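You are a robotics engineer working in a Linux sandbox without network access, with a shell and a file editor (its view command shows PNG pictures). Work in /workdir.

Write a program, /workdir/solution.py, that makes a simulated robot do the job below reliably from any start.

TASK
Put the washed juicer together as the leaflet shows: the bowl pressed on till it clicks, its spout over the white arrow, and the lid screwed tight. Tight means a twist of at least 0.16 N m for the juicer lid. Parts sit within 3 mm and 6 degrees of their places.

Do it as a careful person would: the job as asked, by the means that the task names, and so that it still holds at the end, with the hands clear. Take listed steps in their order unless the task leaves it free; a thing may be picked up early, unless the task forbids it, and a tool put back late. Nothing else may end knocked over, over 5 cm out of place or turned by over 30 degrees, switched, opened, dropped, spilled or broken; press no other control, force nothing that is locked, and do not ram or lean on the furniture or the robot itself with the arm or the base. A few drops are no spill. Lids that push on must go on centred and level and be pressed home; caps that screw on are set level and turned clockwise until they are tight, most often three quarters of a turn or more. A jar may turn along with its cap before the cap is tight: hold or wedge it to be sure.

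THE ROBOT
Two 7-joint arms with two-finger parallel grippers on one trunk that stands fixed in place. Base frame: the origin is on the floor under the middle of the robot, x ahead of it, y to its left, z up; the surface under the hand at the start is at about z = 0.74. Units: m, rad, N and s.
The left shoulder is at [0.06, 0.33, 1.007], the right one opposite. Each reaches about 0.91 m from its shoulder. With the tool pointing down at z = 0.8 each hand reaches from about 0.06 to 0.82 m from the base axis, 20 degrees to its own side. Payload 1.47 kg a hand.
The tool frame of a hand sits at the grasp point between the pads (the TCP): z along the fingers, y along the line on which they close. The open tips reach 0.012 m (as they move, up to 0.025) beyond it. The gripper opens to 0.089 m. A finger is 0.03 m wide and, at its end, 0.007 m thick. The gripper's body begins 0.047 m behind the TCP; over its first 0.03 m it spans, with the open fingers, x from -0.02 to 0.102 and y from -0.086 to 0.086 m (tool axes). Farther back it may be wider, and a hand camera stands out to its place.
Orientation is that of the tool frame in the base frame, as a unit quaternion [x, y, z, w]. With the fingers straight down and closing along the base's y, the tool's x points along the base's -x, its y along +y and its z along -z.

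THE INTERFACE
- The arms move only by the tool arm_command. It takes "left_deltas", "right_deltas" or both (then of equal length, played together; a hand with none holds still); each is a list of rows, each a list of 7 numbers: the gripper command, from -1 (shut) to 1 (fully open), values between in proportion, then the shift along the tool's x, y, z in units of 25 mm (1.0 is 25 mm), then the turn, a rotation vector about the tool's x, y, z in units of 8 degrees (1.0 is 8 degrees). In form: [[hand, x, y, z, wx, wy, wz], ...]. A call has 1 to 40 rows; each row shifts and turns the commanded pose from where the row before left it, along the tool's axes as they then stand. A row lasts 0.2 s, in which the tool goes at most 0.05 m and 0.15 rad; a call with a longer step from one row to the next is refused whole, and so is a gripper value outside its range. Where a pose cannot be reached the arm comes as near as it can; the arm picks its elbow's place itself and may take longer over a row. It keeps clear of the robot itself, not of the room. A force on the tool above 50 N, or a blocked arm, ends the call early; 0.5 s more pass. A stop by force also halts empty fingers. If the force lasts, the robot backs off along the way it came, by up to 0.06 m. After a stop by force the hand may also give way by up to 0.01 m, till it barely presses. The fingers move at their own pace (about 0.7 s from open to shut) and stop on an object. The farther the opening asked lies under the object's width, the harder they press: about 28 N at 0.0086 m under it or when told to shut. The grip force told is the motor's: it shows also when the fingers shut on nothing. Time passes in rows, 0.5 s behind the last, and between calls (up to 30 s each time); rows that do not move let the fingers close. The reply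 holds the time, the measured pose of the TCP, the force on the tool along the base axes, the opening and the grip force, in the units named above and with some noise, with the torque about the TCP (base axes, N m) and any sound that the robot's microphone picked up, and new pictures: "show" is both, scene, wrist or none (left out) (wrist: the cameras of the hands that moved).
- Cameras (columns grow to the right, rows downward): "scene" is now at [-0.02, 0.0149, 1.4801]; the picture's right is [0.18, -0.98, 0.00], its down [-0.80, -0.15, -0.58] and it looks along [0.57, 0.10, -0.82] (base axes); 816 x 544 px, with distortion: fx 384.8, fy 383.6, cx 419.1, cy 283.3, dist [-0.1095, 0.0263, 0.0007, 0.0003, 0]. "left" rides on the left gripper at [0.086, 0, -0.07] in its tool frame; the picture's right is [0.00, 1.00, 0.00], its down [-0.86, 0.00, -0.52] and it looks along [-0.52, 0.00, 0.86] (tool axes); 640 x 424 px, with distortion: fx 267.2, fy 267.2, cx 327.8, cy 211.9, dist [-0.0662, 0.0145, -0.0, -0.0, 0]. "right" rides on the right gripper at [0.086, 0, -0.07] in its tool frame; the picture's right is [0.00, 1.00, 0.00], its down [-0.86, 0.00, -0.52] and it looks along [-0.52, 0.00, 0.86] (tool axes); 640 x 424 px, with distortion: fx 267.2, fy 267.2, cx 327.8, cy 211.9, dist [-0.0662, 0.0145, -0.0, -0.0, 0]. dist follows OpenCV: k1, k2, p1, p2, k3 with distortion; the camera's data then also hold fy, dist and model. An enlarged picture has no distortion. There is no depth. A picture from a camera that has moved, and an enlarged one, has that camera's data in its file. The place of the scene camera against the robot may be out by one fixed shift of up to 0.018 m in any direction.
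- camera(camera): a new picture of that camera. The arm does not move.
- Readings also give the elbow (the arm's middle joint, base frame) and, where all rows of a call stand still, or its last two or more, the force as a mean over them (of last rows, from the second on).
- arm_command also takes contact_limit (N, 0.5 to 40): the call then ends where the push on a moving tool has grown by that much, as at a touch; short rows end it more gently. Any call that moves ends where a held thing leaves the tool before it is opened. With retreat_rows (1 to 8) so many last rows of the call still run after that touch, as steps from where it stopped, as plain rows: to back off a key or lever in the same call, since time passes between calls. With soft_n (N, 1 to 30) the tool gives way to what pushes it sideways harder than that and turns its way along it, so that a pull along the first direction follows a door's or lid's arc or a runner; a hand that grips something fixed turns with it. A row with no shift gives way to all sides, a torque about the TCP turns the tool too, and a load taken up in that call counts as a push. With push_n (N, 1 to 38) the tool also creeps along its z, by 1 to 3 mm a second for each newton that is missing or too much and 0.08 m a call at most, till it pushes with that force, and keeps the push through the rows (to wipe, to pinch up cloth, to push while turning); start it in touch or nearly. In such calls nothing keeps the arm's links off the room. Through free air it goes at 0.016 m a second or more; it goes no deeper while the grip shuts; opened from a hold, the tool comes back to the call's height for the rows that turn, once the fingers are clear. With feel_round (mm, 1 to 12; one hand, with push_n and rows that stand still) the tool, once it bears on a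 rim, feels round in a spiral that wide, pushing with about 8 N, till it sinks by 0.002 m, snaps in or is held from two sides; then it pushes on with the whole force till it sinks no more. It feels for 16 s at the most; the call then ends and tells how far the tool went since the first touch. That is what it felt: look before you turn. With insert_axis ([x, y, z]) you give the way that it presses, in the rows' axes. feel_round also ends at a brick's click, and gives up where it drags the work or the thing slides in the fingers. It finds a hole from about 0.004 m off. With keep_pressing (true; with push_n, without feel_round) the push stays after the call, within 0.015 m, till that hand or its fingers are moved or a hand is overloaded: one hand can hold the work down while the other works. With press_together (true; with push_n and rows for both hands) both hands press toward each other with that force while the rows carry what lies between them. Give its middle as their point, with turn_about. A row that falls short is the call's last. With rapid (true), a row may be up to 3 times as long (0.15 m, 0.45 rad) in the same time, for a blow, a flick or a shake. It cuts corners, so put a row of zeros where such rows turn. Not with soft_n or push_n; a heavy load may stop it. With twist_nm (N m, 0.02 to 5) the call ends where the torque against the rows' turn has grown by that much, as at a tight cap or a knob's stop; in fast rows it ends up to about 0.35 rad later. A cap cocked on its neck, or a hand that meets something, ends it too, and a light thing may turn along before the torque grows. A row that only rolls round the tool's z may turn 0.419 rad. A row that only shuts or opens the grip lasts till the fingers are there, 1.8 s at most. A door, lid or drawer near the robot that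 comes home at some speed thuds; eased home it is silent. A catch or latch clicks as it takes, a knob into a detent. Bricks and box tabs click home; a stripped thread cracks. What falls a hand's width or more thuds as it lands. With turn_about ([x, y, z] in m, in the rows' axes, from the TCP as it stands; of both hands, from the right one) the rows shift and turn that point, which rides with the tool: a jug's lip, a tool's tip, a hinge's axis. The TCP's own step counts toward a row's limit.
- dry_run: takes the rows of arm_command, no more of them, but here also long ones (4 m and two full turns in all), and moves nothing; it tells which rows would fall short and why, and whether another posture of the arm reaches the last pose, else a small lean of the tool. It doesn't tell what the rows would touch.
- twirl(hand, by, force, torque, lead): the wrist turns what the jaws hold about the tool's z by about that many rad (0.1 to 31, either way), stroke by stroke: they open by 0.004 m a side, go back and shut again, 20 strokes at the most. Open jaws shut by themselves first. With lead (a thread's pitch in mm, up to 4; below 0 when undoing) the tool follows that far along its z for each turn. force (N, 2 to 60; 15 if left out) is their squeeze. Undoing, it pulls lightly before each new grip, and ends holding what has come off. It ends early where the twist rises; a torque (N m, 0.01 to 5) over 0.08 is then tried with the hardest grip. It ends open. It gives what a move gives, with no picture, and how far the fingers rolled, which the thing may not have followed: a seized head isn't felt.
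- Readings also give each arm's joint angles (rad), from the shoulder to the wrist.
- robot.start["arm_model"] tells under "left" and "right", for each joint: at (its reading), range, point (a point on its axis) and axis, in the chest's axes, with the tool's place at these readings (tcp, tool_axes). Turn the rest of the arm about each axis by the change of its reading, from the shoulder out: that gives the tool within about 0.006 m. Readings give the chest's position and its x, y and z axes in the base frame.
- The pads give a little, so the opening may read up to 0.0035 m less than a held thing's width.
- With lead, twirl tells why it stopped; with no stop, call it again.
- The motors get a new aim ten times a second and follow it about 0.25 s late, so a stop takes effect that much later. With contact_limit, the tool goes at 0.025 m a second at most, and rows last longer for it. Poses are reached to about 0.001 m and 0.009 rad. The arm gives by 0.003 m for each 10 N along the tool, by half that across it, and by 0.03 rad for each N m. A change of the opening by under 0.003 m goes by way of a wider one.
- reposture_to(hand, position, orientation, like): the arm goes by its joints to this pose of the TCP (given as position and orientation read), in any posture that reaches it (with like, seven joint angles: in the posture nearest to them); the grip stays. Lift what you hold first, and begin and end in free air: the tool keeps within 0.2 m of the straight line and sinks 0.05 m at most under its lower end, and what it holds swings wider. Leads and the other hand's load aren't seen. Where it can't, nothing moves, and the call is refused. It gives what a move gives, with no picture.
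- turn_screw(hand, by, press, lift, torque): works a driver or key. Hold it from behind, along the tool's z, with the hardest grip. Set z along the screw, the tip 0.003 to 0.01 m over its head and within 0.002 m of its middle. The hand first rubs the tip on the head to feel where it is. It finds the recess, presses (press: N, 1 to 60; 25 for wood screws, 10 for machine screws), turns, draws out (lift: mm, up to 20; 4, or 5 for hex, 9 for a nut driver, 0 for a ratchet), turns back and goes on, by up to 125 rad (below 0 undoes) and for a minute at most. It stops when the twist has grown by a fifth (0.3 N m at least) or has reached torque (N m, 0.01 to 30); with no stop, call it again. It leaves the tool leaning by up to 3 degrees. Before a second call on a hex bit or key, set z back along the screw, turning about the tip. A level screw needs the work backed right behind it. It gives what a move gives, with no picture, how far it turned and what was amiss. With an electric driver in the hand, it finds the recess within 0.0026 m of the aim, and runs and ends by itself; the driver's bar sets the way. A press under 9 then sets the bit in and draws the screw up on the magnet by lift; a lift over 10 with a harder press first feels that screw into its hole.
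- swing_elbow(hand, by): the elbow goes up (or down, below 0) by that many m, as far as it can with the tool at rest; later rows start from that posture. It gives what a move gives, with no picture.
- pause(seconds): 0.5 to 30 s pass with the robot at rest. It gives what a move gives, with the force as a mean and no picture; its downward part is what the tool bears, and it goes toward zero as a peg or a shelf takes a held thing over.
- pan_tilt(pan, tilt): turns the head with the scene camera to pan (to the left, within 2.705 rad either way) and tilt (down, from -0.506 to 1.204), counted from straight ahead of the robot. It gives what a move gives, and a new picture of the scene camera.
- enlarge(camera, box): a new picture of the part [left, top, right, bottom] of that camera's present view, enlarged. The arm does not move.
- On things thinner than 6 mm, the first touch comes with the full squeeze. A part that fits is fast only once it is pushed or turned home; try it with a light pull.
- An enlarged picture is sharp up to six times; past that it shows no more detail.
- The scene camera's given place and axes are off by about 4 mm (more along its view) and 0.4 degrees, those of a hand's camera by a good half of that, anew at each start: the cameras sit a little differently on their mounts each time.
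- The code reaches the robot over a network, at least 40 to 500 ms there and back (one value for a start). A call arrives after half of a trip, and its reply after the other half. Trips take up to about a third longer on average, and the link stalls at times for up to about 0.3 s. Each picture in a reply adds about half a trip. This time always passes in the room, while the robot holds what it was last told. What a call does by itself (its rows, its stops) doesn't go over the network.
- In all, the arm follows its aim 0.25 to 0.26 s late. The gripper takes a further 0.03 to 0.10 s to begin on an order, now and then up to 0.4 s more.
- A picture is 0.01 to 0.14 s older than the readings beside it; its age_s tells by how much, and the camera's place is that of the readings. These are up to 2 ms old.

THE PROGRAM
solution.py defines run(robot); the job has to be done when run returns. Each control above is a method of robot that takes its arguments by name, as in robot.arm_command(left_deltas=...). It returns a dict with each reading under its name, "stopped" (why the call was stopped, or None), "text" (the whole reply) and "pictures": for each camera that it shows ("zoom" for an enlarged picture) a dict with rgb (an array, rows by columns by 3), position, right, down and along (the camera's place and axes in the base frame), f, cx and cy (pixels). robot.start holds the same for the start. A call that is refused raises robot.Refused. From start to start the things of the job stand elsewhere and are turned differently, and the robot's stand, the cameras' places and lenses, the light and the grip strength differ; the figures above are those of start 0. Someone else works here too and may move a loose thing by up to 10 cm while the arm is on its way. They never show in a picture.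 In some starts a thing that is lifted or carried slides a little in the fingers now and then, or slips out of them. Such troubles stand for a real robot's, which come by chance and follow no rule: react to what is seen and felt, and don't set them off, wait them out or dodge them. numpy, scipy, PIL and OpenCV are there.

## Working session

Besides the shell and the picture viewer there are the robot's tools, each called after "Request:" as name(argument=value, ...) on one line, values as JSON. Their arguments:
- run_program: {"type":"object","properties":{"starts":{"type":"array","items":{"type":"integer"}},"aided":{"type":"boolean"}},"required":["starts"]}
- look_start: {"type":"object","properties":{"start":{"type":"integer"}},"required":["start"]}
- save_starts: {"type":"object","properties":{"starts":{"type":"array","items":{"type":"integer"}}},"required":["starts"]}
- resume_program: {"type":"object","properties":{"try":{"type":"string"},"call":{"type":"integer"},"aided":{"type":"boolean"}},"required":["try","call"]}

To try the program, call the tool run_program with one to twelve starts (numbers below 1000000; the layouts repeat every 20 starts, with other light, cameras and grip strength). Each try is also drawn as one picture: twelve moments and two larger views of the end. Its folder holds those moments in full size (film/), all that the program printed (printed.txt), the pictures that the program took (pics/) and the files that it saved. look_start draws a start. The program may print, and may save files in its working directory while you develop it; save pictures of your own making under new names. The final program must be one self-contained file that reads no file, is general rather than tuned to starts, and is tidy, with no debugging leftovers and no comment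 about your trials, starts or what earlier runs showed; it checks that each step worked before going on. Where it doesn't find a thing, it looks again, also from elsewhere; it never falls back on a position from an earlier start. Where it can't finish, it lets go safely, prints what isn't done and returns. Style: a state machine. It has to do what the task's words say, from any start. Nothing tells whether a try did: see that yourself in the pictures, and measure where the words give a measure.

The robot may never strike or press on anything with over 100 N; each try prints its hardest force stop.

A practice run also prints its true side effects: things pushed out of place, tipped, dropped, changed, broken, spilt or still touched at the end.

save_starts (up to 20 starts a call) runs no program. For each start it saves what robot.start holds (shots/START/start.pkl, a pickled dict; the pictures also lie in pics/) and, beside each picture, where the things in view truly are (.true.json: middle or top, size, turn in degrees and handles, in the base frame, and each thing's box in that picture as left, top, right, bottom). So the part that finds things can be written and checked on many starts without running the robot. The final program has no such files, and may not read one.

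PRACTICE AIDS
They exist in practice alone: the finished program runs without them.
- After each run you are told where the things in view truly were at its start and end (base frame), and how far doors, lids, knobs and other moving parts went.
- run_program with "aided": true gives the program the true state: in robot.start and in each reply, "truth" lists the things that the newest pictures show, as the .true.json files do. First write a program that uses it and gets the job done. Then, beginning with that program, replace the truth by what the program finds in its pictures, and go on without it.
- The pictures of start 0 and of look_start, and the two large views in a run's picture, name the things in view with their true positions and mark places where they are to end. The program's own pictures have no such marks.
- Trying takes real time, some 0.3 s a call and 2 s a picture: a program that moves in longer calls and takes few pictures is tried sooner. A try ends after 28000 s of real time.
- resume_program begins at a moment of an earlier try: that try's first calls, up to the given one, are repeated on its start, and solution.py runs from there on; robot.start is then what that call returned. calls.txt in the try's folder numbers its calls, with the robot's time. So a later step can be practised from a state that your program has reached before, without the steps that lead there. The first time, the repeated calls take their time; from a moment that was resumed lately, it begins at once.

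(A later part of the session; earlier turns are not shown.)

View /tmp/a.png

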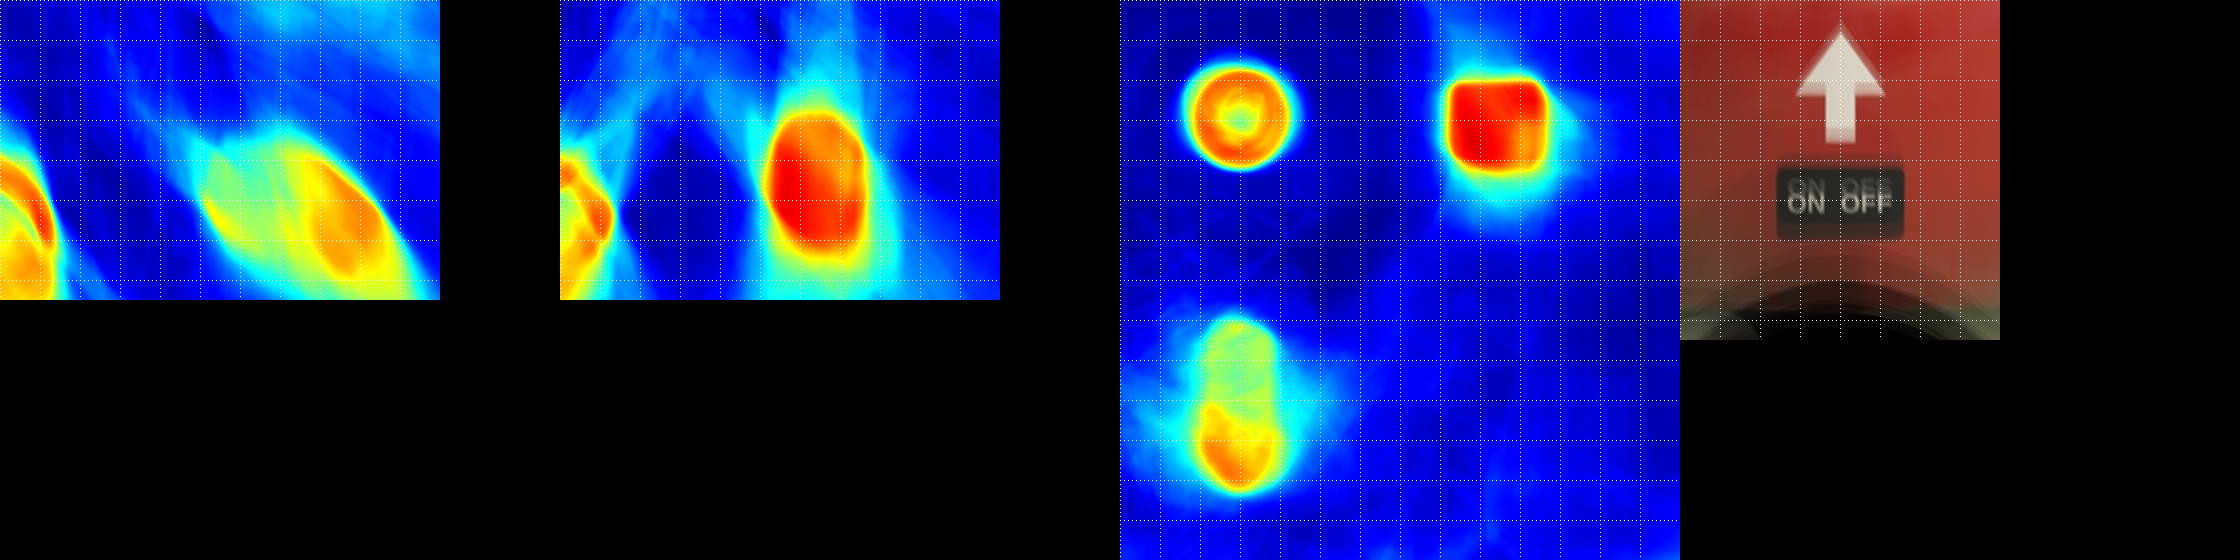

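```bash
cd /workdir; ls; ls src tools dev runs | head -120; wc -l src/* dev/lib1.py dev/e9.py tools/*.py
```

```text
dev
pics
runs
shots
solution.py
src
start0
tools
dev:
e1.py
e10.py
e2.py
e3.py
e4.py
e5.py
e6.py
e7.py
e8.py
e9.py
lib0.py
lib1.py
x1.py

runs:
002_start4
003_start7
004_start17
005_start7
006_start7
007_start7
008_start7
009_start7
010_start1
011_start20
011_start22
011_start23
011_start25
011_start26
011_start29
011_start31
011_start33
011_start34
011_start35
011_start37
011_start39
012_start35
013_start25
014_start14
015_start7
016_start0
016_start11
016_start13
016_start15
016_start26
016_start3
016_start31
016_start35
016_start37
016_start5
017_start7

src:
a_geometry.py
b_vision.py
shapes.py

tools:
bundle.py
bundle2.py
cams.pkl
data.py
mont.py
prof.py
vis.py
   80 src/a_geometry.py
  297 src/b_vision.py
   10 src/shapes.py
  125 dev/lib1.py
   78 dev/e9.py
   61 tools/bundle.py
   16 tools/bundle2.py
   25 tools/data.py
   12 tools/mont.py
   28 tools/prof.py
   19 tools/vis.py
  751 total
```

```bash
cd /workdir; cat src/a_geometry.py; cat src/b_vision.py; cat src/shapes.py
```

```text
import math
from dataclasses import dataclass, field

import cv2
import numpy as np
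from scipy.spatial.transform import Rotation

TABLE = 0.74
UP = np.array([0.0, 0.0, 1.0])
DOWN = np.diag([-1.0, 1.0, -1.0])
MM, DEG = 0.001, math.pi / 180


# ---------------------------------------------------------------- geometry

def wrap(angle):
    return (angle + math.pi) % (2 * math.pi) - math.pi


def unit(v):
    return v / (np.linalg.norm(v, axis=-1, keepdims=True) + 1e-12)


def turn(vector):
    return cv2.Rodrigues(np.asarray(vector, float))[0]


def turn_vector(R):
    return Rotation.from_matrix(R).as_rotvec()


def rz(angle):
    return turn(angle * UP)


def level(angle):
    """The horizontal unit vector of this azimuth."""
    return np.array([math.cos(angle), math.sin(angle), 0.0])


def azimuth(v):
    return math.atan2(v[1], v[0])


def pose(position=(0, 0, 0), R=np.eye(3)):
    T = np.eye(4)
    T[:3, :3], T[:3, 3] = R, position
    return T


def moved(T, shift):
    return pose(T[:3, 3] + shift, T[:3, :3])


def turned(T, vector, about):
    R = turn(vector)
    return pose(about + R @ (T[:3, 3] - about), R @ T[:3, :3])


def inverse(T):
    return pose(-T[:3, :3].T @ T[:3, 3], T[:3, :3].T)


def place(T, points):
    return np.asarray(points) @ T[:3, :3].T + T[:3, 3]


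def tilt(X):
    return math.acos(np.clip(X[2, 2], -1, 1))


def righting(X):
    """The shortest turn that stands the z axis of X upright."""
    return unit(np.cross(X[:3, 2], UP)) * tilt(X)


def apart(A, B):
    return float(np.linalg.norm(A[:3, 3] - B[:3, 3]))


# ---------------------------------------------------------------- shapes

class Shape:
    """A body of revolution. Each loop lists (r, z) corners in mm, anticlockwise, with one colour letter a face."""

    CELL = 0.5 * MM

    def __init__(self, *loops):
        self.loops = loops
        corners = [np.array(c, float) * MM for c, _ in loops]
        self.start = np.vstack(corners)
        self.end = np.vstack([np.roll(c, -1, 0) for c in corners])
        self.colour = np.array([letter for _, letters in loops for letter in letters])
        first = np.cumsum([0] + [len(c) for c in corners])
        self.before = np.concatenate([np.roll(np.arange(a, b), 1) for a, b in zip(first, first[1:])])
        along = unit(self.end - self.start)
        self.normal = along[:, ::-1] * [1, -1]
        self.bend = np.arctan2(-(along * self.normal[self.before]).sum(1), (along * along[self.before]).sum(1))
        self.radius, self.height = self.start.max(0)
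        self.solid = np.zeros((600, 160), np.uint8)
        for c, (_, letters) in zip(corners, loops):
            if CLEAR not in letters:
                cv2.fillPoly(self.solid, [np.round(c / self.CELL).astype(np.int32)], 1)
        self.solid = cv2.erode(self.solid, np.ones((3, 3), np.uint8))

    def carrying(self, other, height):
        """This body with another one on its axis, the other's foot at that height."""
        return Shape(*self.loops, *[([(r, z + height / MM) for r, z in c], letters) for c, letters in other.loops])

    def hidden(self, points, eye):
        reach = np.arange(2 * MM, 0.11, 1.2 * MM, dtype=np.float32)[:, None, None]
        rays = points.astype(np.float32) + reach * unit(eye - points).astype(np.float32)
        r, z = np.hypot(rays[..., 0], rays[..., 1]) / self.CELL, rays[..., 2] / self.CELL
        return cv2.remap(self.solid, r, z, cv2.INTER_NEAREST).any(0)

    def seen_from(self, eye, spacing):
        """Contour points with their tangents, and surface points with colours and areas, as seen from the eye."""
        far, side = math.hypot(eye[0], eye[1]), azimuth(eye)

        def facing(face, phi):
            n, corner = self.normal[face], self.start[face]
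            return n[:, 0] * (far * np.cos(phi) - corner[:, 0]) + n[:, 1] * (eye[2] - corner[:, 1])

        def spun(rz_, phi):
            return np.c_[rz_[:, 0] * np.cos(phi + side), rz_[:, 0] * np.sin(phi + side), rz_[:, 1]]

        def spread(counts):
            counts = np.ceil(counts).astype(int)
            face = np.repeat(np.arange(len(counts)), counts)
            return face, (np.arange(len(face)) - np.repeat(np.cumsum(counts) - counts, counts) + 0.5) / counts[face]

        face, t = spread(2 * math.pi * self.start[:, 0] / spacing)
        phi, other = 2 * math.pi * t, self.before[face]
        a, b = facing(face, phi) > 0, facing(other, phi) > 0
        crease = (abs(self.bend[face]) > 35 * DEG) | (self.colour[face] != self.colour[other])
        keep = ((a != b) & (self.bend[face] > 0)) | (crease & (a | b))
        keep &= (self.colour[face] != UNSEEN) | (self.colour[other] != UNSEEN)
        points = [spun(self.start[face], phi)[keep]]
        tangents = [spun(np.tile([1.0, 0.0], (len(phi), 1)), phi + math.pi / 2)[keep]]

        span = self.end - self.start
        length = np.linalg.norm(span, axis=1)
        outer = (self.normal[:, 0] > 0.05) & (self.colour != UNSEEN)
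        slope = self.normal[:, 1] / np.where(outer, self.normal[:, 0], 1)
        graze = (self.start[:, 0] - slope * (eye[2] - self.start[:, 1])) / (far + 1e-9)
        face, t = spread(length / spacing * (outer & (abs(graze) < 1)))
        for sign in (-1, 1):
            phi = sign * np.arccos(graze[face])
            points.append(spun(self.start[face] + t[:, None] * span[face], phi))
            tangents.append(spun(unit(span[face]), phi))
        points, tangents = np.vstack(points), np.vstack(tangents)
        shown = ~self.hidden(points, eye)

        area = length * math.pi * (self.start[:, 0] + self.end[:, 0]) * (self.colour != UNSEEN)
        face, t = spread(area / (1.5 * spacing) ** 2)
        phi = np.arange(len(face)) * 2.39996
        skin = spun(self.start[face] + t[:, None] * span[face], phi)
        weight = np.maximum(facing(face, phi), 0) / np.linalg.norm(eye - skin, axis=1)
        front = np.flatnonzero(weight > 0.1)
        front = front[~self.hidden(skin[front], eye)]
        return points[shown], tangents[shown], skin[front], self.colour[face[front]], weight[front]


RED, ORANGE, GREY, BLACK, WHITE, CLEAR, UNSEEN = 'rogkwc-'

#SHAPES#

# ---------------------------------------------------------------- pictures

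def ramp(values, none, full):
    return np.clip((values - none) / (full - none), 0, 1)


def blurred(image, sigma):
    return cv2.GaussianBlur(image, (0, 0), sigma)


def lookup(image, uv):
    flat = np.asarray(uv, np.float32).reshape(-1, uv.shape[-2], 2)
    return cv2.remap(image, flat, None, cv2.INTER_LINEAR).reshape(uv.shape[:-1] + image.shape[2:])


class View:
    """A picture with its camera, and the maps of colours and of edge directions that are made from it."""

    def __init__(self, picture, correction=np.eye(4), covers=()):
        self.given = pose(picture['position'], np.array([picture[k] for k in ('right', 'down', 'along')]).T)
        self.T = self.given @ correction
        self.focal = np.array([picture['f'], picture.get('fy', picture['f'])])
        self.centre = np.array([picture['cx'], picture['cy']])
        self.distortion = picture.get('dist', [0] * 5)
        rgb = blurred(picture['rgb'].astype(np.float32), 0.8)
        self.size = np.array(rgb.shape[1::-1])
        self.open = np.zeros(rgb.shape[:2], np.float32)
        self.open[3:-3, 3:-3] = 1
        for corners in covers:
            outline = cv2.convexHull(self.project(corners).astype(np.float32))
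            cv2.fillConvexPoly(self.open, np.round(outline).astype(np.int32), 0)
        self.map_colours(rgb)
        self.map_edges(rgb)

    def map_colours(self, rgb):
        """Colours are judged against the green table, which shows the light's strength and cast."""
        r, g, b = np.moveaxis(np.log(rgb + 10), 2, 0)
        light, green, warm = (r + g + b) / 3, g - (r + b) / 2, (r - b) / 2
        table = green > 0.7 * np.percentile(green, 90)
        table &= light >= np.percentile(light[table], 40)
        self.light, warm, green = (light - np.median(light[table]), warm - np.median(warm[table]),
                                   green - np.median(green[table]))
        grey = ramp(green, -0.025, -0.06) * ramp(green, -0.32, -0.24) * ramp(abs(warm), 0.24, 0.14)
        self.colours = {
            RED: ramp(green, -0.25, -0.4) * ramp(warm, 0.15, 0.3),
            ORANGE: ramp(warm, 0.15, 0.3) * ramp(green, -0.42, -0.3) * ramp(green, 0.16, 0.08),
            BLACK: ramp(self.light, -0.4, -0.8) * ramp(green, 0.02, -0.03) * ramp(warm, 0.3, 0.2),
            WHITE: ramp(self.light, -0.5, -0.1) * grey,
            CLEAR: ramp(self.light, -0.8, -0.5) * grey,
            GREY: ramp(green, 0.03, -0.03) * ramp(green, -0.4, -0.3)}
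        self.table = ramp(green, -0.07, -0.04) * ramp(abs(warm), 0.2, 0.15)

    def map_edges(self, rgb):
        """Each pixel holds (cos, sin) of twice the edge's direction; faint and strong edges count alike."""
        mix = np.array([[0.33, 0.33, 0.33], [-1.25, 2.5, -1.25], [0.6, 0, -0.6]], np.float32)
        channels = rgb @ mix.T
        gx, gy = (cv2.Sobel(channels, cv2.CV_32F, *d, scale=1 / 8) for d in ((1, 0), (0, 1)))
        tensor = np.dstack([(gx * gx - gy * gy).sum(2), 2 * (gx * gy).sum(2)])
        strongest = cv2.dilate(np.linalg.norm(tensor, axis=2), np.ones((5, 5), np.uint8))
        faint = (0.012 * blurred(channels[..., 0], 3) + 1.0) ** 2
        self.edges = {0: tensor * (self.open / (strongest + faint))[..., None]}

    def edge_map(self, width):
        """The edge map widened to about that many pixels."""
        sigma = min((0, 1.5, 3, 6), key=lambda s: abs(s + 1 - width))
        if sigma not in self.edges:
            self.edges[sigma] = blurred(self.edges[0], sigma) * math.hypot(1, sigma) ** 0.75
        return self.edges[sigma]

    def project(self, points, T=None):
        local = place(inverse(self.T if T is None else T), points)
        xy = np.clip(local[..., :2] / np.maximum(local[..., 2:], 1e-3), -3, 3)
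        x, y = xy[..., 0], xy[..., 1]
        k1, k2, p1, p2, k3 = self.distortion
        r2 = x * x + y * y
        k = 1 + r2 * (k1 + r2 * (k2 + r2 * k3))
        return self.centre + self.focal * np.stack([x * k + 2 * p1 * x * y + p2 * (r2 + 2 * x * x),
                                                    y * k + 2 * p2 * x * y + p1 * (r2 + 2 * y * y)], -1)

    def scale(self, point):
        """Pixels a metre at that point."""
        return self.focal[0] / max((point - self.T[:3, 3]) @ self.T[:3, 2], 0.03)


# ---------------------------------------------------------------- fitting shapes to pictures

@dataclass
class Match:
    X: np.ndarray
    edges: float = 0.0
    colour: float = 0.0

    @property
    def score(self):
        return self.edges + 0.5 * self.colour


class Outline:
    """A shape at a pose as one view shows it, and how that moves in the picture under small twists."""

    def __init__(self, view, shape, X, others=(), spacing=None):
        self.view = view
        eye = view.T[:3, 3]
        self.pivot = place(X, shape.height / 2 * UP)
        spacing = spacing or (shape.radius + shape.height) / 40
        points, tangents, skin, colour, weight = shape.seen_from(place(inverse(X), eye), spacing)
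        points, tangents, skin = place(X, points), tangents @ X[:3, :3].T, place(X, skin)

        def in_sight(P):
            free = lookup(view.open, view.project(P)[None])[0] > 0.5
            for other, Y in others:
                free &= ~other.hidden(place(inverse(Y), P), place(inverse(Y), eye))
            return free

        keep, front = in_sight(points), in_sight(skin)
        self.share = keep.mean()
        self.points, self.skin, self.colour, self.weight = points[keep], skin[front], colour[front], weight[front]
        self.uv = view.project(self.points)
        self.normal = unit(view.project(self.points + 1e-4 * tangents[keep]) - self.uv)[:, ::-1] * [1, -1]
        self.twice = np.c_[self.normal[:, 0] ** 2 - self.normal[:, 1] ** 2, 2 * self.normal.prod(1)]
        self.usable = keep.sum() >= 12 and front.sum() >= 3

    def flow(self, points, twists):
        """Picture motion of the points for each twist (shift, turn about the pivot): twists x points x 2."""
        motion = twists[:, None, :3] + np.cross(twists[:, None, 3:], points - self.pivot)
        return (self.view.project(points + 0.01 * motion) - self.view.project(points)) / 0.01

    def agreement(self, twists, amounts, width):
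        """Edge and colour agreement, each up to 1, for each row of amounts of the twists."""
        def spots(points):
            return self.view.project(points) + np.tensordot(amounts, self.flow(points, twists), 1)
        edges = (lookup(self.view.edge_map(width), spots(self.points)) * self.twice).sum(2)
        uv, colour = spots(self.skin), 0
        for letter in set(self.colour):
            these = self.colour == letter
            colour = colour + lookup(self.view.colours[letter], uv[:, these]) @ self.weight[these]
        return np.clip(edges, 0, 1).mean(1), colour / self.weight.sum()

    def pull(self, twists, width):
        """Weighted equations that draw each contour point along its normal to the edge nearby."""
        steps = np.linspace(-2.5, 2.5, 21)[:, None] * width
        found = (lookup(self.view.edges[0], self.uv + steps[..., None] * self.normal) * self.twice).sum(2)
        votes = np.maximum(found, 0) ** 3 * np.exp(-0.5 * (steps / width) ** 2)
        total = votes.sum(0) * width / 4
        weight = np.sqrt(total / (total + 0.2))
        offset = (votes * steps).sum(0) / (votes.sum(0) + 1e-9)
        return (self.flow(self.points, twists) * self.normal).sum(2).T * weight[:, None], offset * weight

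    def twisted(self, X, twist):
        return moved(turned(X, twist[3:], self.pivot), twist[:3])


def freedoms(shift=(0, 0, 0), turns=(0, 0, 0), axes=np.eye(3)):
    """Twists of one standard deviation along and about the given axes."""
    rows = [np.r_[s * a, 0, 0, 0] for s, a in zip(shift, axes.T) if s]
    return np.array(rows + [np.r_[0, 0, 0, t * a] for t, a in zip(turns, axes.T) if t])


def fit(view, shape, X, twists, others=(), rounds=3, polish=True):
    """The pose near X that suits the picture best: a shrinking random search, then least squares on the edges."""
    random = np.random.default_rng(0)
    total, spread = np.zeros(len(twists)), np.eye(len(twists))
    for _ in range(rounds):
        outline = Outline(view, shape, X, others, (shape.radius + shape.height) / 20)
        if not outline.usable:
            return Match(X)
        motion = np.tensordot(spread, outline.flow(outline.points, twists), 1)
        width = 0.25 * np.linalg.norm((motion * outline.normal).sum(2), axis=0).mean()
        amounts = random.standard_normal((200 * len(twists), len(twists))) @ spread
        amounts[0] = 0
        edges, colour = outline.agreement(twists, amounts, width)
        best = amounts[np.argsort(-edges - 0.5 * colour + 0.004 * ((total + amounts) ** 2).sum(1))[:12]]
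        total, X = total + best[0], outline.twisted(X, best[0] @ twists)
        scatter = (best - best[0]).T @ (best - best[0]) / len(best)
        spread = np.linalg.cholesky(0.7 * scatter + 0.04 * spread.T @ spread).T
    for width in (2.5, 2, 1.5, 1.5) if polish else ():
        outline = Outline(view, shape, X, others)
        if not outline.usable:
            return Match(X)
        A, b = outline.pull(twists, width)
        step = np.linalg.solve(A.T @ A + 8 * np.eye(len(twists)), A.T @ b - 8 * total)
        total, X = total + step, outline.twisted(X, step @ twists)
    return judged(view, shape, X, others, 1 if polish else 3)


def judged(view, shape, X, others=(), width=1):
    outline = Outline(view, shape, X, others)
    if not outline.usable:
        return Match(X)
    edges, colour = outline.agreement(np.zeros((1, 6)), np.zeros((1, 1)), width)
    trust = min(1, outline.share / 0.4)
    return Match(X, float(edges[0]) * trust, float(colour[0]) * trust)


def gripper_covers(T, width):
    """Convex corner sets that hold the fingers, their links and the palm of a hand at T."""
    def slab(z, x, inner, outer):
        return [(sx * x, y, z) for sx in (-1, 1) for y in (inner, outer)]
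    half, tip = width / 2, tip_reach(width)
    finger = slab(tip, 0.014, half - 0.0005, half + 0.007) + slab(tip - 0.044, 0.016, half - 0.0005, half + 0.013)
    link = slab(tip - 0.042, 0.015, half + 0.002, half + 0.019) + slab(-0.062, 0.018, half / 2, 0.036 + 0.7 * half)
    palm = slab(-0.052, 0.028, -0.075, 0.075) + slab(-0.075, 0.045, -0.075, 0.075)
    return [place(T, np.array(c) * [1, side, 1]) for c in (finger, link) for side in (-1, 1)] + [place(T, palm)]


def tip_reach(width):
    """How far the finger tips lie beyond the TCP at this opening."""
    return float(np.interp(width, (0.02, 0.048, 0.07, 0.089), (0.025, 0.023, 0.018, 0.012)))


MOTOR = Shape(([(0, 0), (61.5, 0), (62.7, 5), (61.4, 30), (58, 62), (55.4, 78), (52.3, 85), (24, 85), (23.6, 91),
                (22, 93), (6, 93), (5.7, 124), (0, 125)], '-rrrrrrkkkgg-'))
BOWL = Shape(([(48, 0), (52.5, 5.5), (53, 64), (50, 64), (49.5, 13), (24, 13)], '-cc-c-'),
             ([(9, 13), (13, 13), (13, 18.5), (9, 18.5)], '-kk-'))
SIEVE = Shape(([(14, 0), (30.3, 0), (32.4, 7.3), (44.6, 45.7), (45.2, 50), (49, 50), (49, 63), (45.5, 63), (41, 45.7),
                (28.9, 7.4), (28.2, 3.2), (13.8, 3)], 'oogooooogooo'))
AUGER = Shape(([(0, 0), (20.2, 0), (27, 34), (19, 43), (8, 47), (8, 64), (6, 66), (0, 66)], 'kkkkkkk-'))
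LID = Shape(([(55, 0), (57.8, 0), (57.7, 23.4), (54.2, 27.5), (26, 30.5), (22.4, 34.5), (22.5, 85), (20.5, 85),
              (20, 22), (55, 18)], 'rrrrrrrrrr'))
PUSHER = Shape(([(0, 0), (16, 0), (17.8, 2), (18, 50), (24, 50), (24, 63), (21, 66), (0, 66)], 'wwwwwww-'))
```

```bash
cd /workdir; cat dev/lib1.py; cat dev/e9.py
```

```text
import math, pickle
import cv2
import numpy as np
from scipy.spatial.transform import Rotation

TABLE = 0.74
UP = np.array([0., 0., 1.])
SHOULDER = {'left': np.array([0.06, 0.33, 1.007]), 'right': np.array([0.06, -0.33, 1.007])}
DOWN = np.diag([-1., 1., -1.])
TIP = 0.024
def wrap(a): return (a + np.pi) % (2*np.pi) - np.pi
def turn(v): return Rotation.from_rotvec(v).as_matrix()
def rotvec(R): return Rotation.from_matrix(R).as_rotvec()
def rz(a):
    c, s = math.cos(a), math.sin(a); return np.array([[c, -s, 0], [s, c, 0], [0, 0, 1.]])
def pose(p=(0,0,0), R=np.eye(3)):
    T = np.eye(4); T[:3,:3] = R; T[:3,3] = p; return T
def moved(T, d):
    T = T.copy(); T[:3,3] += d; return T
def apply(T, P): return P @ T[:3,:3].T + T[:3,3]
def wrist(hand, T):
    z = T[:3,2]; A = T[:3,3] - 0.247*z; d = SHOULDER[hand] - A; d = d - (d@z)*z
    return A + 0.076*d/np.linalg.norm(d)
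def spare(hand, T): return 0.6487 - np.linalg.norm(wrist(hand, T) - SHOULDER[hand])
def bearing(hand, T):
    d = T[:3,3] - 0.247*T[:3,2] - SHOULDER[hand]; return math.atan2(d[1], d[0])
def heading(T): return math.atan2(-T[0,1], T[1,1])
def roll(hand, T): return wrap(heading(T) - bearing(hand, T) - np.pi)

def hand_spheres(w):
    S = [(0.086,0,-0.07,0.028),(0.06,0,-0.105,0.018),(0,0,-0.15,0.045),(0,0,-0.19,0.05),(0,0,-0.24,0.055)]
    for s in (-1,1):
        S += [(0,s*0.025,-0.075,0.03),(0,s*0.015,-0.11,0.04),(0,s*(0.05+w/4),-0.07,0.016),(0,s*(w/2+0.026),-0.045,0.018),(0,s*(w/2+0.014),-0.02,0.017)]
    for s in (-1,1):
        for x in (-0.009,0.009): S += [(x,s*(w/2+0.004),0.017,0.007),(x,s*(w/2+0.007),0,0.009)]
    return np.array(S)
def gap(P, r, cyl, wall):
    d = np.hypot(P[:,None,0]-cyl[:,0], P[:,None,1]-cyl[:,1]) - cyl[:,2]; h = P[:,None,2]-cyl[:,3]
    g = (np.hypot(np.maximum(d,0),np.maximum(h,0)) + np.minimum(np.maximum(d,h),0)).min(1)
    g = np.minimum(g, np.maximum((wall+0.4*(P[:,2]-TABLE)-P[:,0])*0.93, P[:,2]-1.01))
    return (g-r).min()
def clearance(hand,T,w,cyl,wall):
    S=hand_spheres(w); W=wrist(hand,T); arm=W+np.outer([0,0.12,0.24,0.36],SHOULDER[hand]+0.1*UP-W)
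    return gap(np.vstack([apply(T,S[:,:3]),arm]),np.r_[S[:,3],[0.06]*4],cyl,wall)

PARTS = dict(
 bowl=dict(r=0.052,h=0.064,pinch=0.0505,zc=0.051,open=0.034,seat=0.085,over=0.125,leans=(0,10,20),w=0.005),
 sieve=dict(r=0.049,h=0.063,pinch=0.0455,zc=0.061,open=0.03,seat=0.098,over=0.149,leans=(0,8,15),w=0.007),
 auger=dict(r=0.029,h=0.066,pinch=0,zc=0.057,open=0.045,seat=0.104,over=0.161,leans=(0,10,20,30),w=0.016),
 lid=dict(r=0.058,h=0.085,pinch=0,zc=0.056,open=0.072,seat=0.145,over=0.170,leans=(0,),w=0.045),
 pusher=dict(r=0.024,h=0.066,pinch=0,zc=0.057,open=0.074,seat=0.173,over=0.224,leans=(0,10,20,30),w=0.048))
def grip_pose(P,az,lean,side):
    R=rz(az)@turn([0,lean,0])@DOWN
    return pose(side*P['pinch']*rz(az)[:,1]+P['zc']*UP-(TIP-0.008)*R[:,2],R)
def plan(name,X,target,cyl,wall):
    P=PARTS[name]; best=None
    for hand in SHOULDER:
      for side in ((-1,1) if P['pinch'] else (0,)):
        for lean in sorted({s*l for l in P['leans'] for s in (-1,1)}):
            AZ=np.radians(np.arange(0,360,15)); G=[grip_pose(P,a,np.radians(lean),side) for a in AZ]
            def cost(T,lift,c):
                m=min(spare(hand,T),spare(hand,moved(T,lift*UP))); r=abs(roll(hand,T))
                if m<0.006 or r>2.7: return 1e3
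                g=clearance(hand,T,P['open'],cyl,wall) if c else 1
                if g<0.004: return 1e3
                return 30*max(0,0.04-m)+60*max(0,0.03-g)+0.1*r+max(0,r-2.2)
            a=np.array([cost(X@g,0.03,True) for g in G])
            b=np.array([cost(target@g,P['over']-P['seat']+0.015,False) for g in G])
            if name=='bowl': i=j=np.argmin(a+b)
            else: i,j=np.argmin(a),np.argmin(b)
            c=a[i]+b[j]+0.02*abs(lean)
            if best is None or c<best[0]: best=(c,hand,X@G[i],target@G[j],lean,side)
    return best
def pulled_in(hand,T):
    T=T.copy()
    for _ in range(20):
        m=spare(hand,T)
        if m>0.0055: break
        a=bearing(hand,T); T[:2,3]-=(0.006-m)*np.array([math.cos(a),math.sin(a)])
    return T
def route(hand,A,B,z):
    out=[]; z=max(z,min(A[2,3],B[2,3]))
    A1=moved(A,max(0,z-A[2,3])*UP); B1=moved(B,max(0,z-B[2,3])*UP)
    for U,V in ((A,A1),(A1,B1),(B1,B)):
        d=V[:3,3]-U[:3,3]; y0=heading(U)
        dy=roll(hand,V)+bearing(hand,V)-roll(hand,U)-bearing(hand,U)
        R0=rz(-y0)@U[:3,:3]; w=rotvec(rz(-heading(V))@V[:3,:3]@R0.T)
        n=int(math.ceil(max(np.linalg.norm(d)/0.03,(abs(dy)+np.linalg.norm(w))/0.14)-1e-6))
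        for t in np.arange(1,n+1)/max(n,1): out.append(pulled_in(hand,pose(U[:3,3]+t*d,rz(y0+t*dy)@turn(t*w)@R0)))
    return out

class Bot:
    def __init__(s,robot):
        s.r=robot; s.last=robot.start; s.grip={'left':1.,'right':1.}; s.truth={}; s.note(robot.start)
    def note(s,r):
        for t in r.get('truth') or []:
            n=t['name'].replace('juicer ',''); o=s.truth.get(n)
            if o and n in PARTS and n!=getattr(s,'held',None) and np.linalg.norm(np.subtract(o['centre'],t['centre']))>0.004: print('!! MOVED',n,o['centre'],o['yaw'],'->',t['centre'],t['yaw'],t['tilt'],'at',getattr(s,'phase',''),r.get('time'))
            s.truth[n]=t
        if 'left_position' in r: s.last=r
        ex=[l for l in r['text'].split('\n') if l.startswith('heard')]
        if ex or (r['stopped'] and 'as much as was asked' not in r['stopped']): print('  ..',getattr(s,'phase',''),r.get('time'),ex,r['stopped'])
        return r
    def T(s,h): return pose(s.last[h+'_position'],Rotation.from_quat(s.last[h+'_orientation']).as_matrix())
    def follow(s,h,path,step=0.045,**kw):
        T=s.T(h); rows=[]
        for U in path:
            d=U[:3,3]-T[:3,3]; w=rotvec(T[:3,:3].T@U[:3,:3]); n=max(1,int(math.ceil(max(np.linalg.norm(d)/step,np.linalg.norm(w)/0.145))))
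            for i in range(n): rows.append([s.grip[h],*((T[:3,:3]@turn(w*i/n)).T@d/n/0.025),*(w/n/math.radians(8))])
            T=U
        rows=[[float(v) for v in r] for r in rows]; r=s.last
        for i in range(0,len(rows),40):
            r=s.note(s.r.arm_command(**{h+'_deltas':rows[i:i+40]},**kw))
            if r['stopped']: break
        return r
    def rows(s,h,rows,**kw): return s.note(s.r.arm_command(**{h+'_deltas':[[s.grip[h],*map(float,r)] for r in rows]},**kw))
    def hand(s,h,w):
        s.grip[h]=float(np.clip(w/0.0445-1,-1,1)); return s.rows(h,[[0]*6])
    def go(s,h,B,z): return s.follow(h,route(h,s.T(h),B,z))
    def cam(s,c): return s.note(s.r.camera(camera=c))
    def X(s,n):
        t=s.truth[n]; c=np.array(t['centre']); a=np.radians(t['yaw'])
        if n=='bowl': c=c+rz(a)@[-0.012,0.0225,0]
        return pose([c[0],c[1],c[2]-t['size'][2]/2],rz(a))

def run(robot):
    b=Bot(robot); b.held=None; LOG=[]
    def keep(r,tag,name):
        for c,p in r['pictures'].items():
            q=dict(p); q['rgb']=cv2.imencode('.png',p['rgb'])[1]
            LOG.append(dict(tag=tag,name=name,cam=c,pic=q,truth={k:v for k,v in b.truth.items()},seen=[t['name'] for t in r.get('truth') or []],state={k:v for k,v in b.last.items() if k not in ('pictures','truth','arm_model')}))
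    def look(h,tag,name): keep(b.cam(h),tag,name)
    def park(h):
        s=1 if h=='left' else -1
        T=pose([0.36,s*0.62,1.06],rz(s*0.77+np.pi)@DOWN)
        if b.last['time']>6: b.go(h,T,1.06)
        b.note(robot.reposture_to(hand=h,position=T[:3,3].tolist(),orientation=Rotation.from_matrix(T[:3,:3]).as_quat().tolist(),like=[-0.78,-0.2,0,2,0,1.36,0]))
    def zoom(P,tag,name):
        pic=SC; d=np.array(P)-pic['position']; z=d@pic['along']; u=pic['cx']+pic['f']*(d@pic['right'])/z; v=pic['cy']+pic['f']*(d@pic['down'])/z
        keep(b.note(robot.enlarge(camera='scene',box=[int(max(0,u.min())),int(max(0,v.min())),int(min(816,u.max())),int(min(544,v.max()))])),tag,name)
    def survey(name):
        zoom([[x,y,z] for x in (0.33,0.9) for y in (-0.4,0.45) for z in (0.74,0.8)],'survey',name)
    try:
      park('left'); park('right'); r=b.note(robot.pan_tilt(pan=0.0,tilt=0.9)); SC=r['pictures']['scene']; keep(r,'scene',None); survey(None)
      if 'motor' not in b.truth: b.truth['motor']=dict(centre=[0.67,-0.075,0.802],size=[0.126,0.126,0.125],yaw=-90.,tilt=0)
      M=b.X('motor'); zoom([M[:3,3]+[x,y,z] for x in (-0.06,0.06) for y in (-0.08,0.08) for z in (0,0.12)],'arrow','motor')
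      for h in SHOULDER:
        for rl,z,back in ((-1.9,0.93,0.0),(0,0.97,0.05),(1.9,0.93,0.0)):
            for lean in range(0,50,5):
                d=M[:3,3]-SHOULDER[h]; a=math.atan2(d[1],d[0]); R=turn(np.radians(lean)*np.array([math.sin(a),-math.cos(a),0]))@rz(a+np.pi+rl)@DOWN
                T=pose(M[:3,3]+0.085*UP-(z-0.825)*R[:,2]-back*R[:,0],R)
                if spare(h,T)>0.02: break
            b.go(h,T,0.95); look(h,'calib','motor')
        park(h)
      top=0.125
      for name,P in PARTS.items():
       for attempt in range(3):
        b.held=None
        if b.truth[name]['tilt']>10: print('TIPPED',b.truth[name]); return
        M=b.X('motor'); X=b.X(name)
        cyl=[[*M[:2,3],0.063,TABLE+top],[*apply(M,np.array([0,-0.085,0]))[:2],0.015,TABLE+(0.12 if name!='bowl' else 0)]]+[[*b.X(n)[:2,3],Q['r'],TABLE+Q['h']] for n,Q in PARTS.items() if n!=name and b.X(n)[2,3]<0.76]
        c,h,G,D,lean,side=plan(name,X,moved(M,P['seat']*UP),np.array(cyl),M[0,3]+0.2)
        if c>500: print('NO PLAN'); return
        b.grip[h]=P['open']/0.0445-1; E=moved(G,-0.04*G[:3,2]); b.phase=name
        def gone(tag):
            look(h,tag,name)
            if np.linalg.norm(b.X(name)[:2,3]-X[:2,3])>0.004 or 'juicer '+name not in LOG[-1]['seen']:
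                print('moved',name,tag); b.go(h,pulled_in(h,moved(G,0.09*UP)),0); park(h); survey(name); return True
        b.go(h,pulled_in(h,moved(E,0.06*UP)),TABLE+top+0.07)
        if gone('hover'): continue
        b.follow(h,[E],step=0.02)
        if gone('entry'): continue
        b.follow(h,[G],step=0.005,contact_limit=4)
        if gone('grasp'): continue
        b.hand(h,0); look(h,'shut',name); b.held=name
        def lost(r):
            if r['stopped'] or b.last[h+'_grip_width']<0.002:
                print('!! LOST',name,np.round(b.T(h)[:3,3],3),r['stopped']); b.note(robot.pause(seconds=2)); look(h,'lost',name); b.hand(h,0.07); park(h); survey(name); print('!! now',b.truth[name]); return True
        A=moved(D,(P['over']-P['seat']+0.015)*UP); S=pulled_in(h,moved(A,-0.07*A[:3,0]*[1,1,0]))
        if lost(b.go(h,S,A[2,3])): continue
        look(h,'beside',name)
        if lost(b.follow(h,[A],step=0.02)): continue
        look(h,'over',name)
        M=b.X('motor'); d=(M-b.X(name))[:3,3]*[1,1,0]
        T=moved(b.T(h),d); b.follow(h,[T]); b.follow(h,[T]); T[2,3]=D[2,3]-0.003
        r=b.follow(h,[T],step=0.005,contact_limit=6); look(h,'in',name)
        T=b.T(h); piv=T[:3,:3].T@(b.X(name)[:3,3]-T[:3,3]); ax=T[:3,:3].T@UP
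        if name=='bowl': b.rows(h,[[0]*6]*6,push_n=12,insert_axis=(-ax).tolist())
        if name=='auger' and b.X(name)[2,3]>TABLE+P['seat']+0.002:
            b.rows(h,[[0,0,0,*(ax*0.5)]]*8+[[0]*6]*4,push_n=5,turn_about=piv.tolist(),insert_axis=(-ax).tolist())
        if name=='lid':
            for k in range(5):
                n=int((roll(h,b.T(h))+2.6)/0.14)
                r=b.rows(h,[[0,0,0,0,0,1]]*max(n,1),push_n=5,twist_nm=0.25)
                if r['stopped']: break
                b.hand(h,0.06); b.rows(h,[[0,0,0,0,0,-2.8]]*11); T=pose([*M[:2,3],D[2,3]],rz(heading(b.T(h)))@DOWN); b.follow(h,[T]); b.hand(h,0)
        b.hand(h,P['w']+0.014); b.go(h,pulled_in(h,moved(b.T(h),0.06*UP)),0); look(h,'left',name); b.held=None
        print(name,h,lean,'end',np.round((b.X(name)-b.X('motor'))[:3,3]*1000,1),b.truth[name]['tilt'],b.truth[name]['yaw'])
        top=P['seat']+P['h']; top=max(top,0.161) if name!='bowl' else top
        park(h); survey(name)
        break
    finally:
        pickle.dump(LOG,open('log.pkl','wb')); print(' \n'*900)
```

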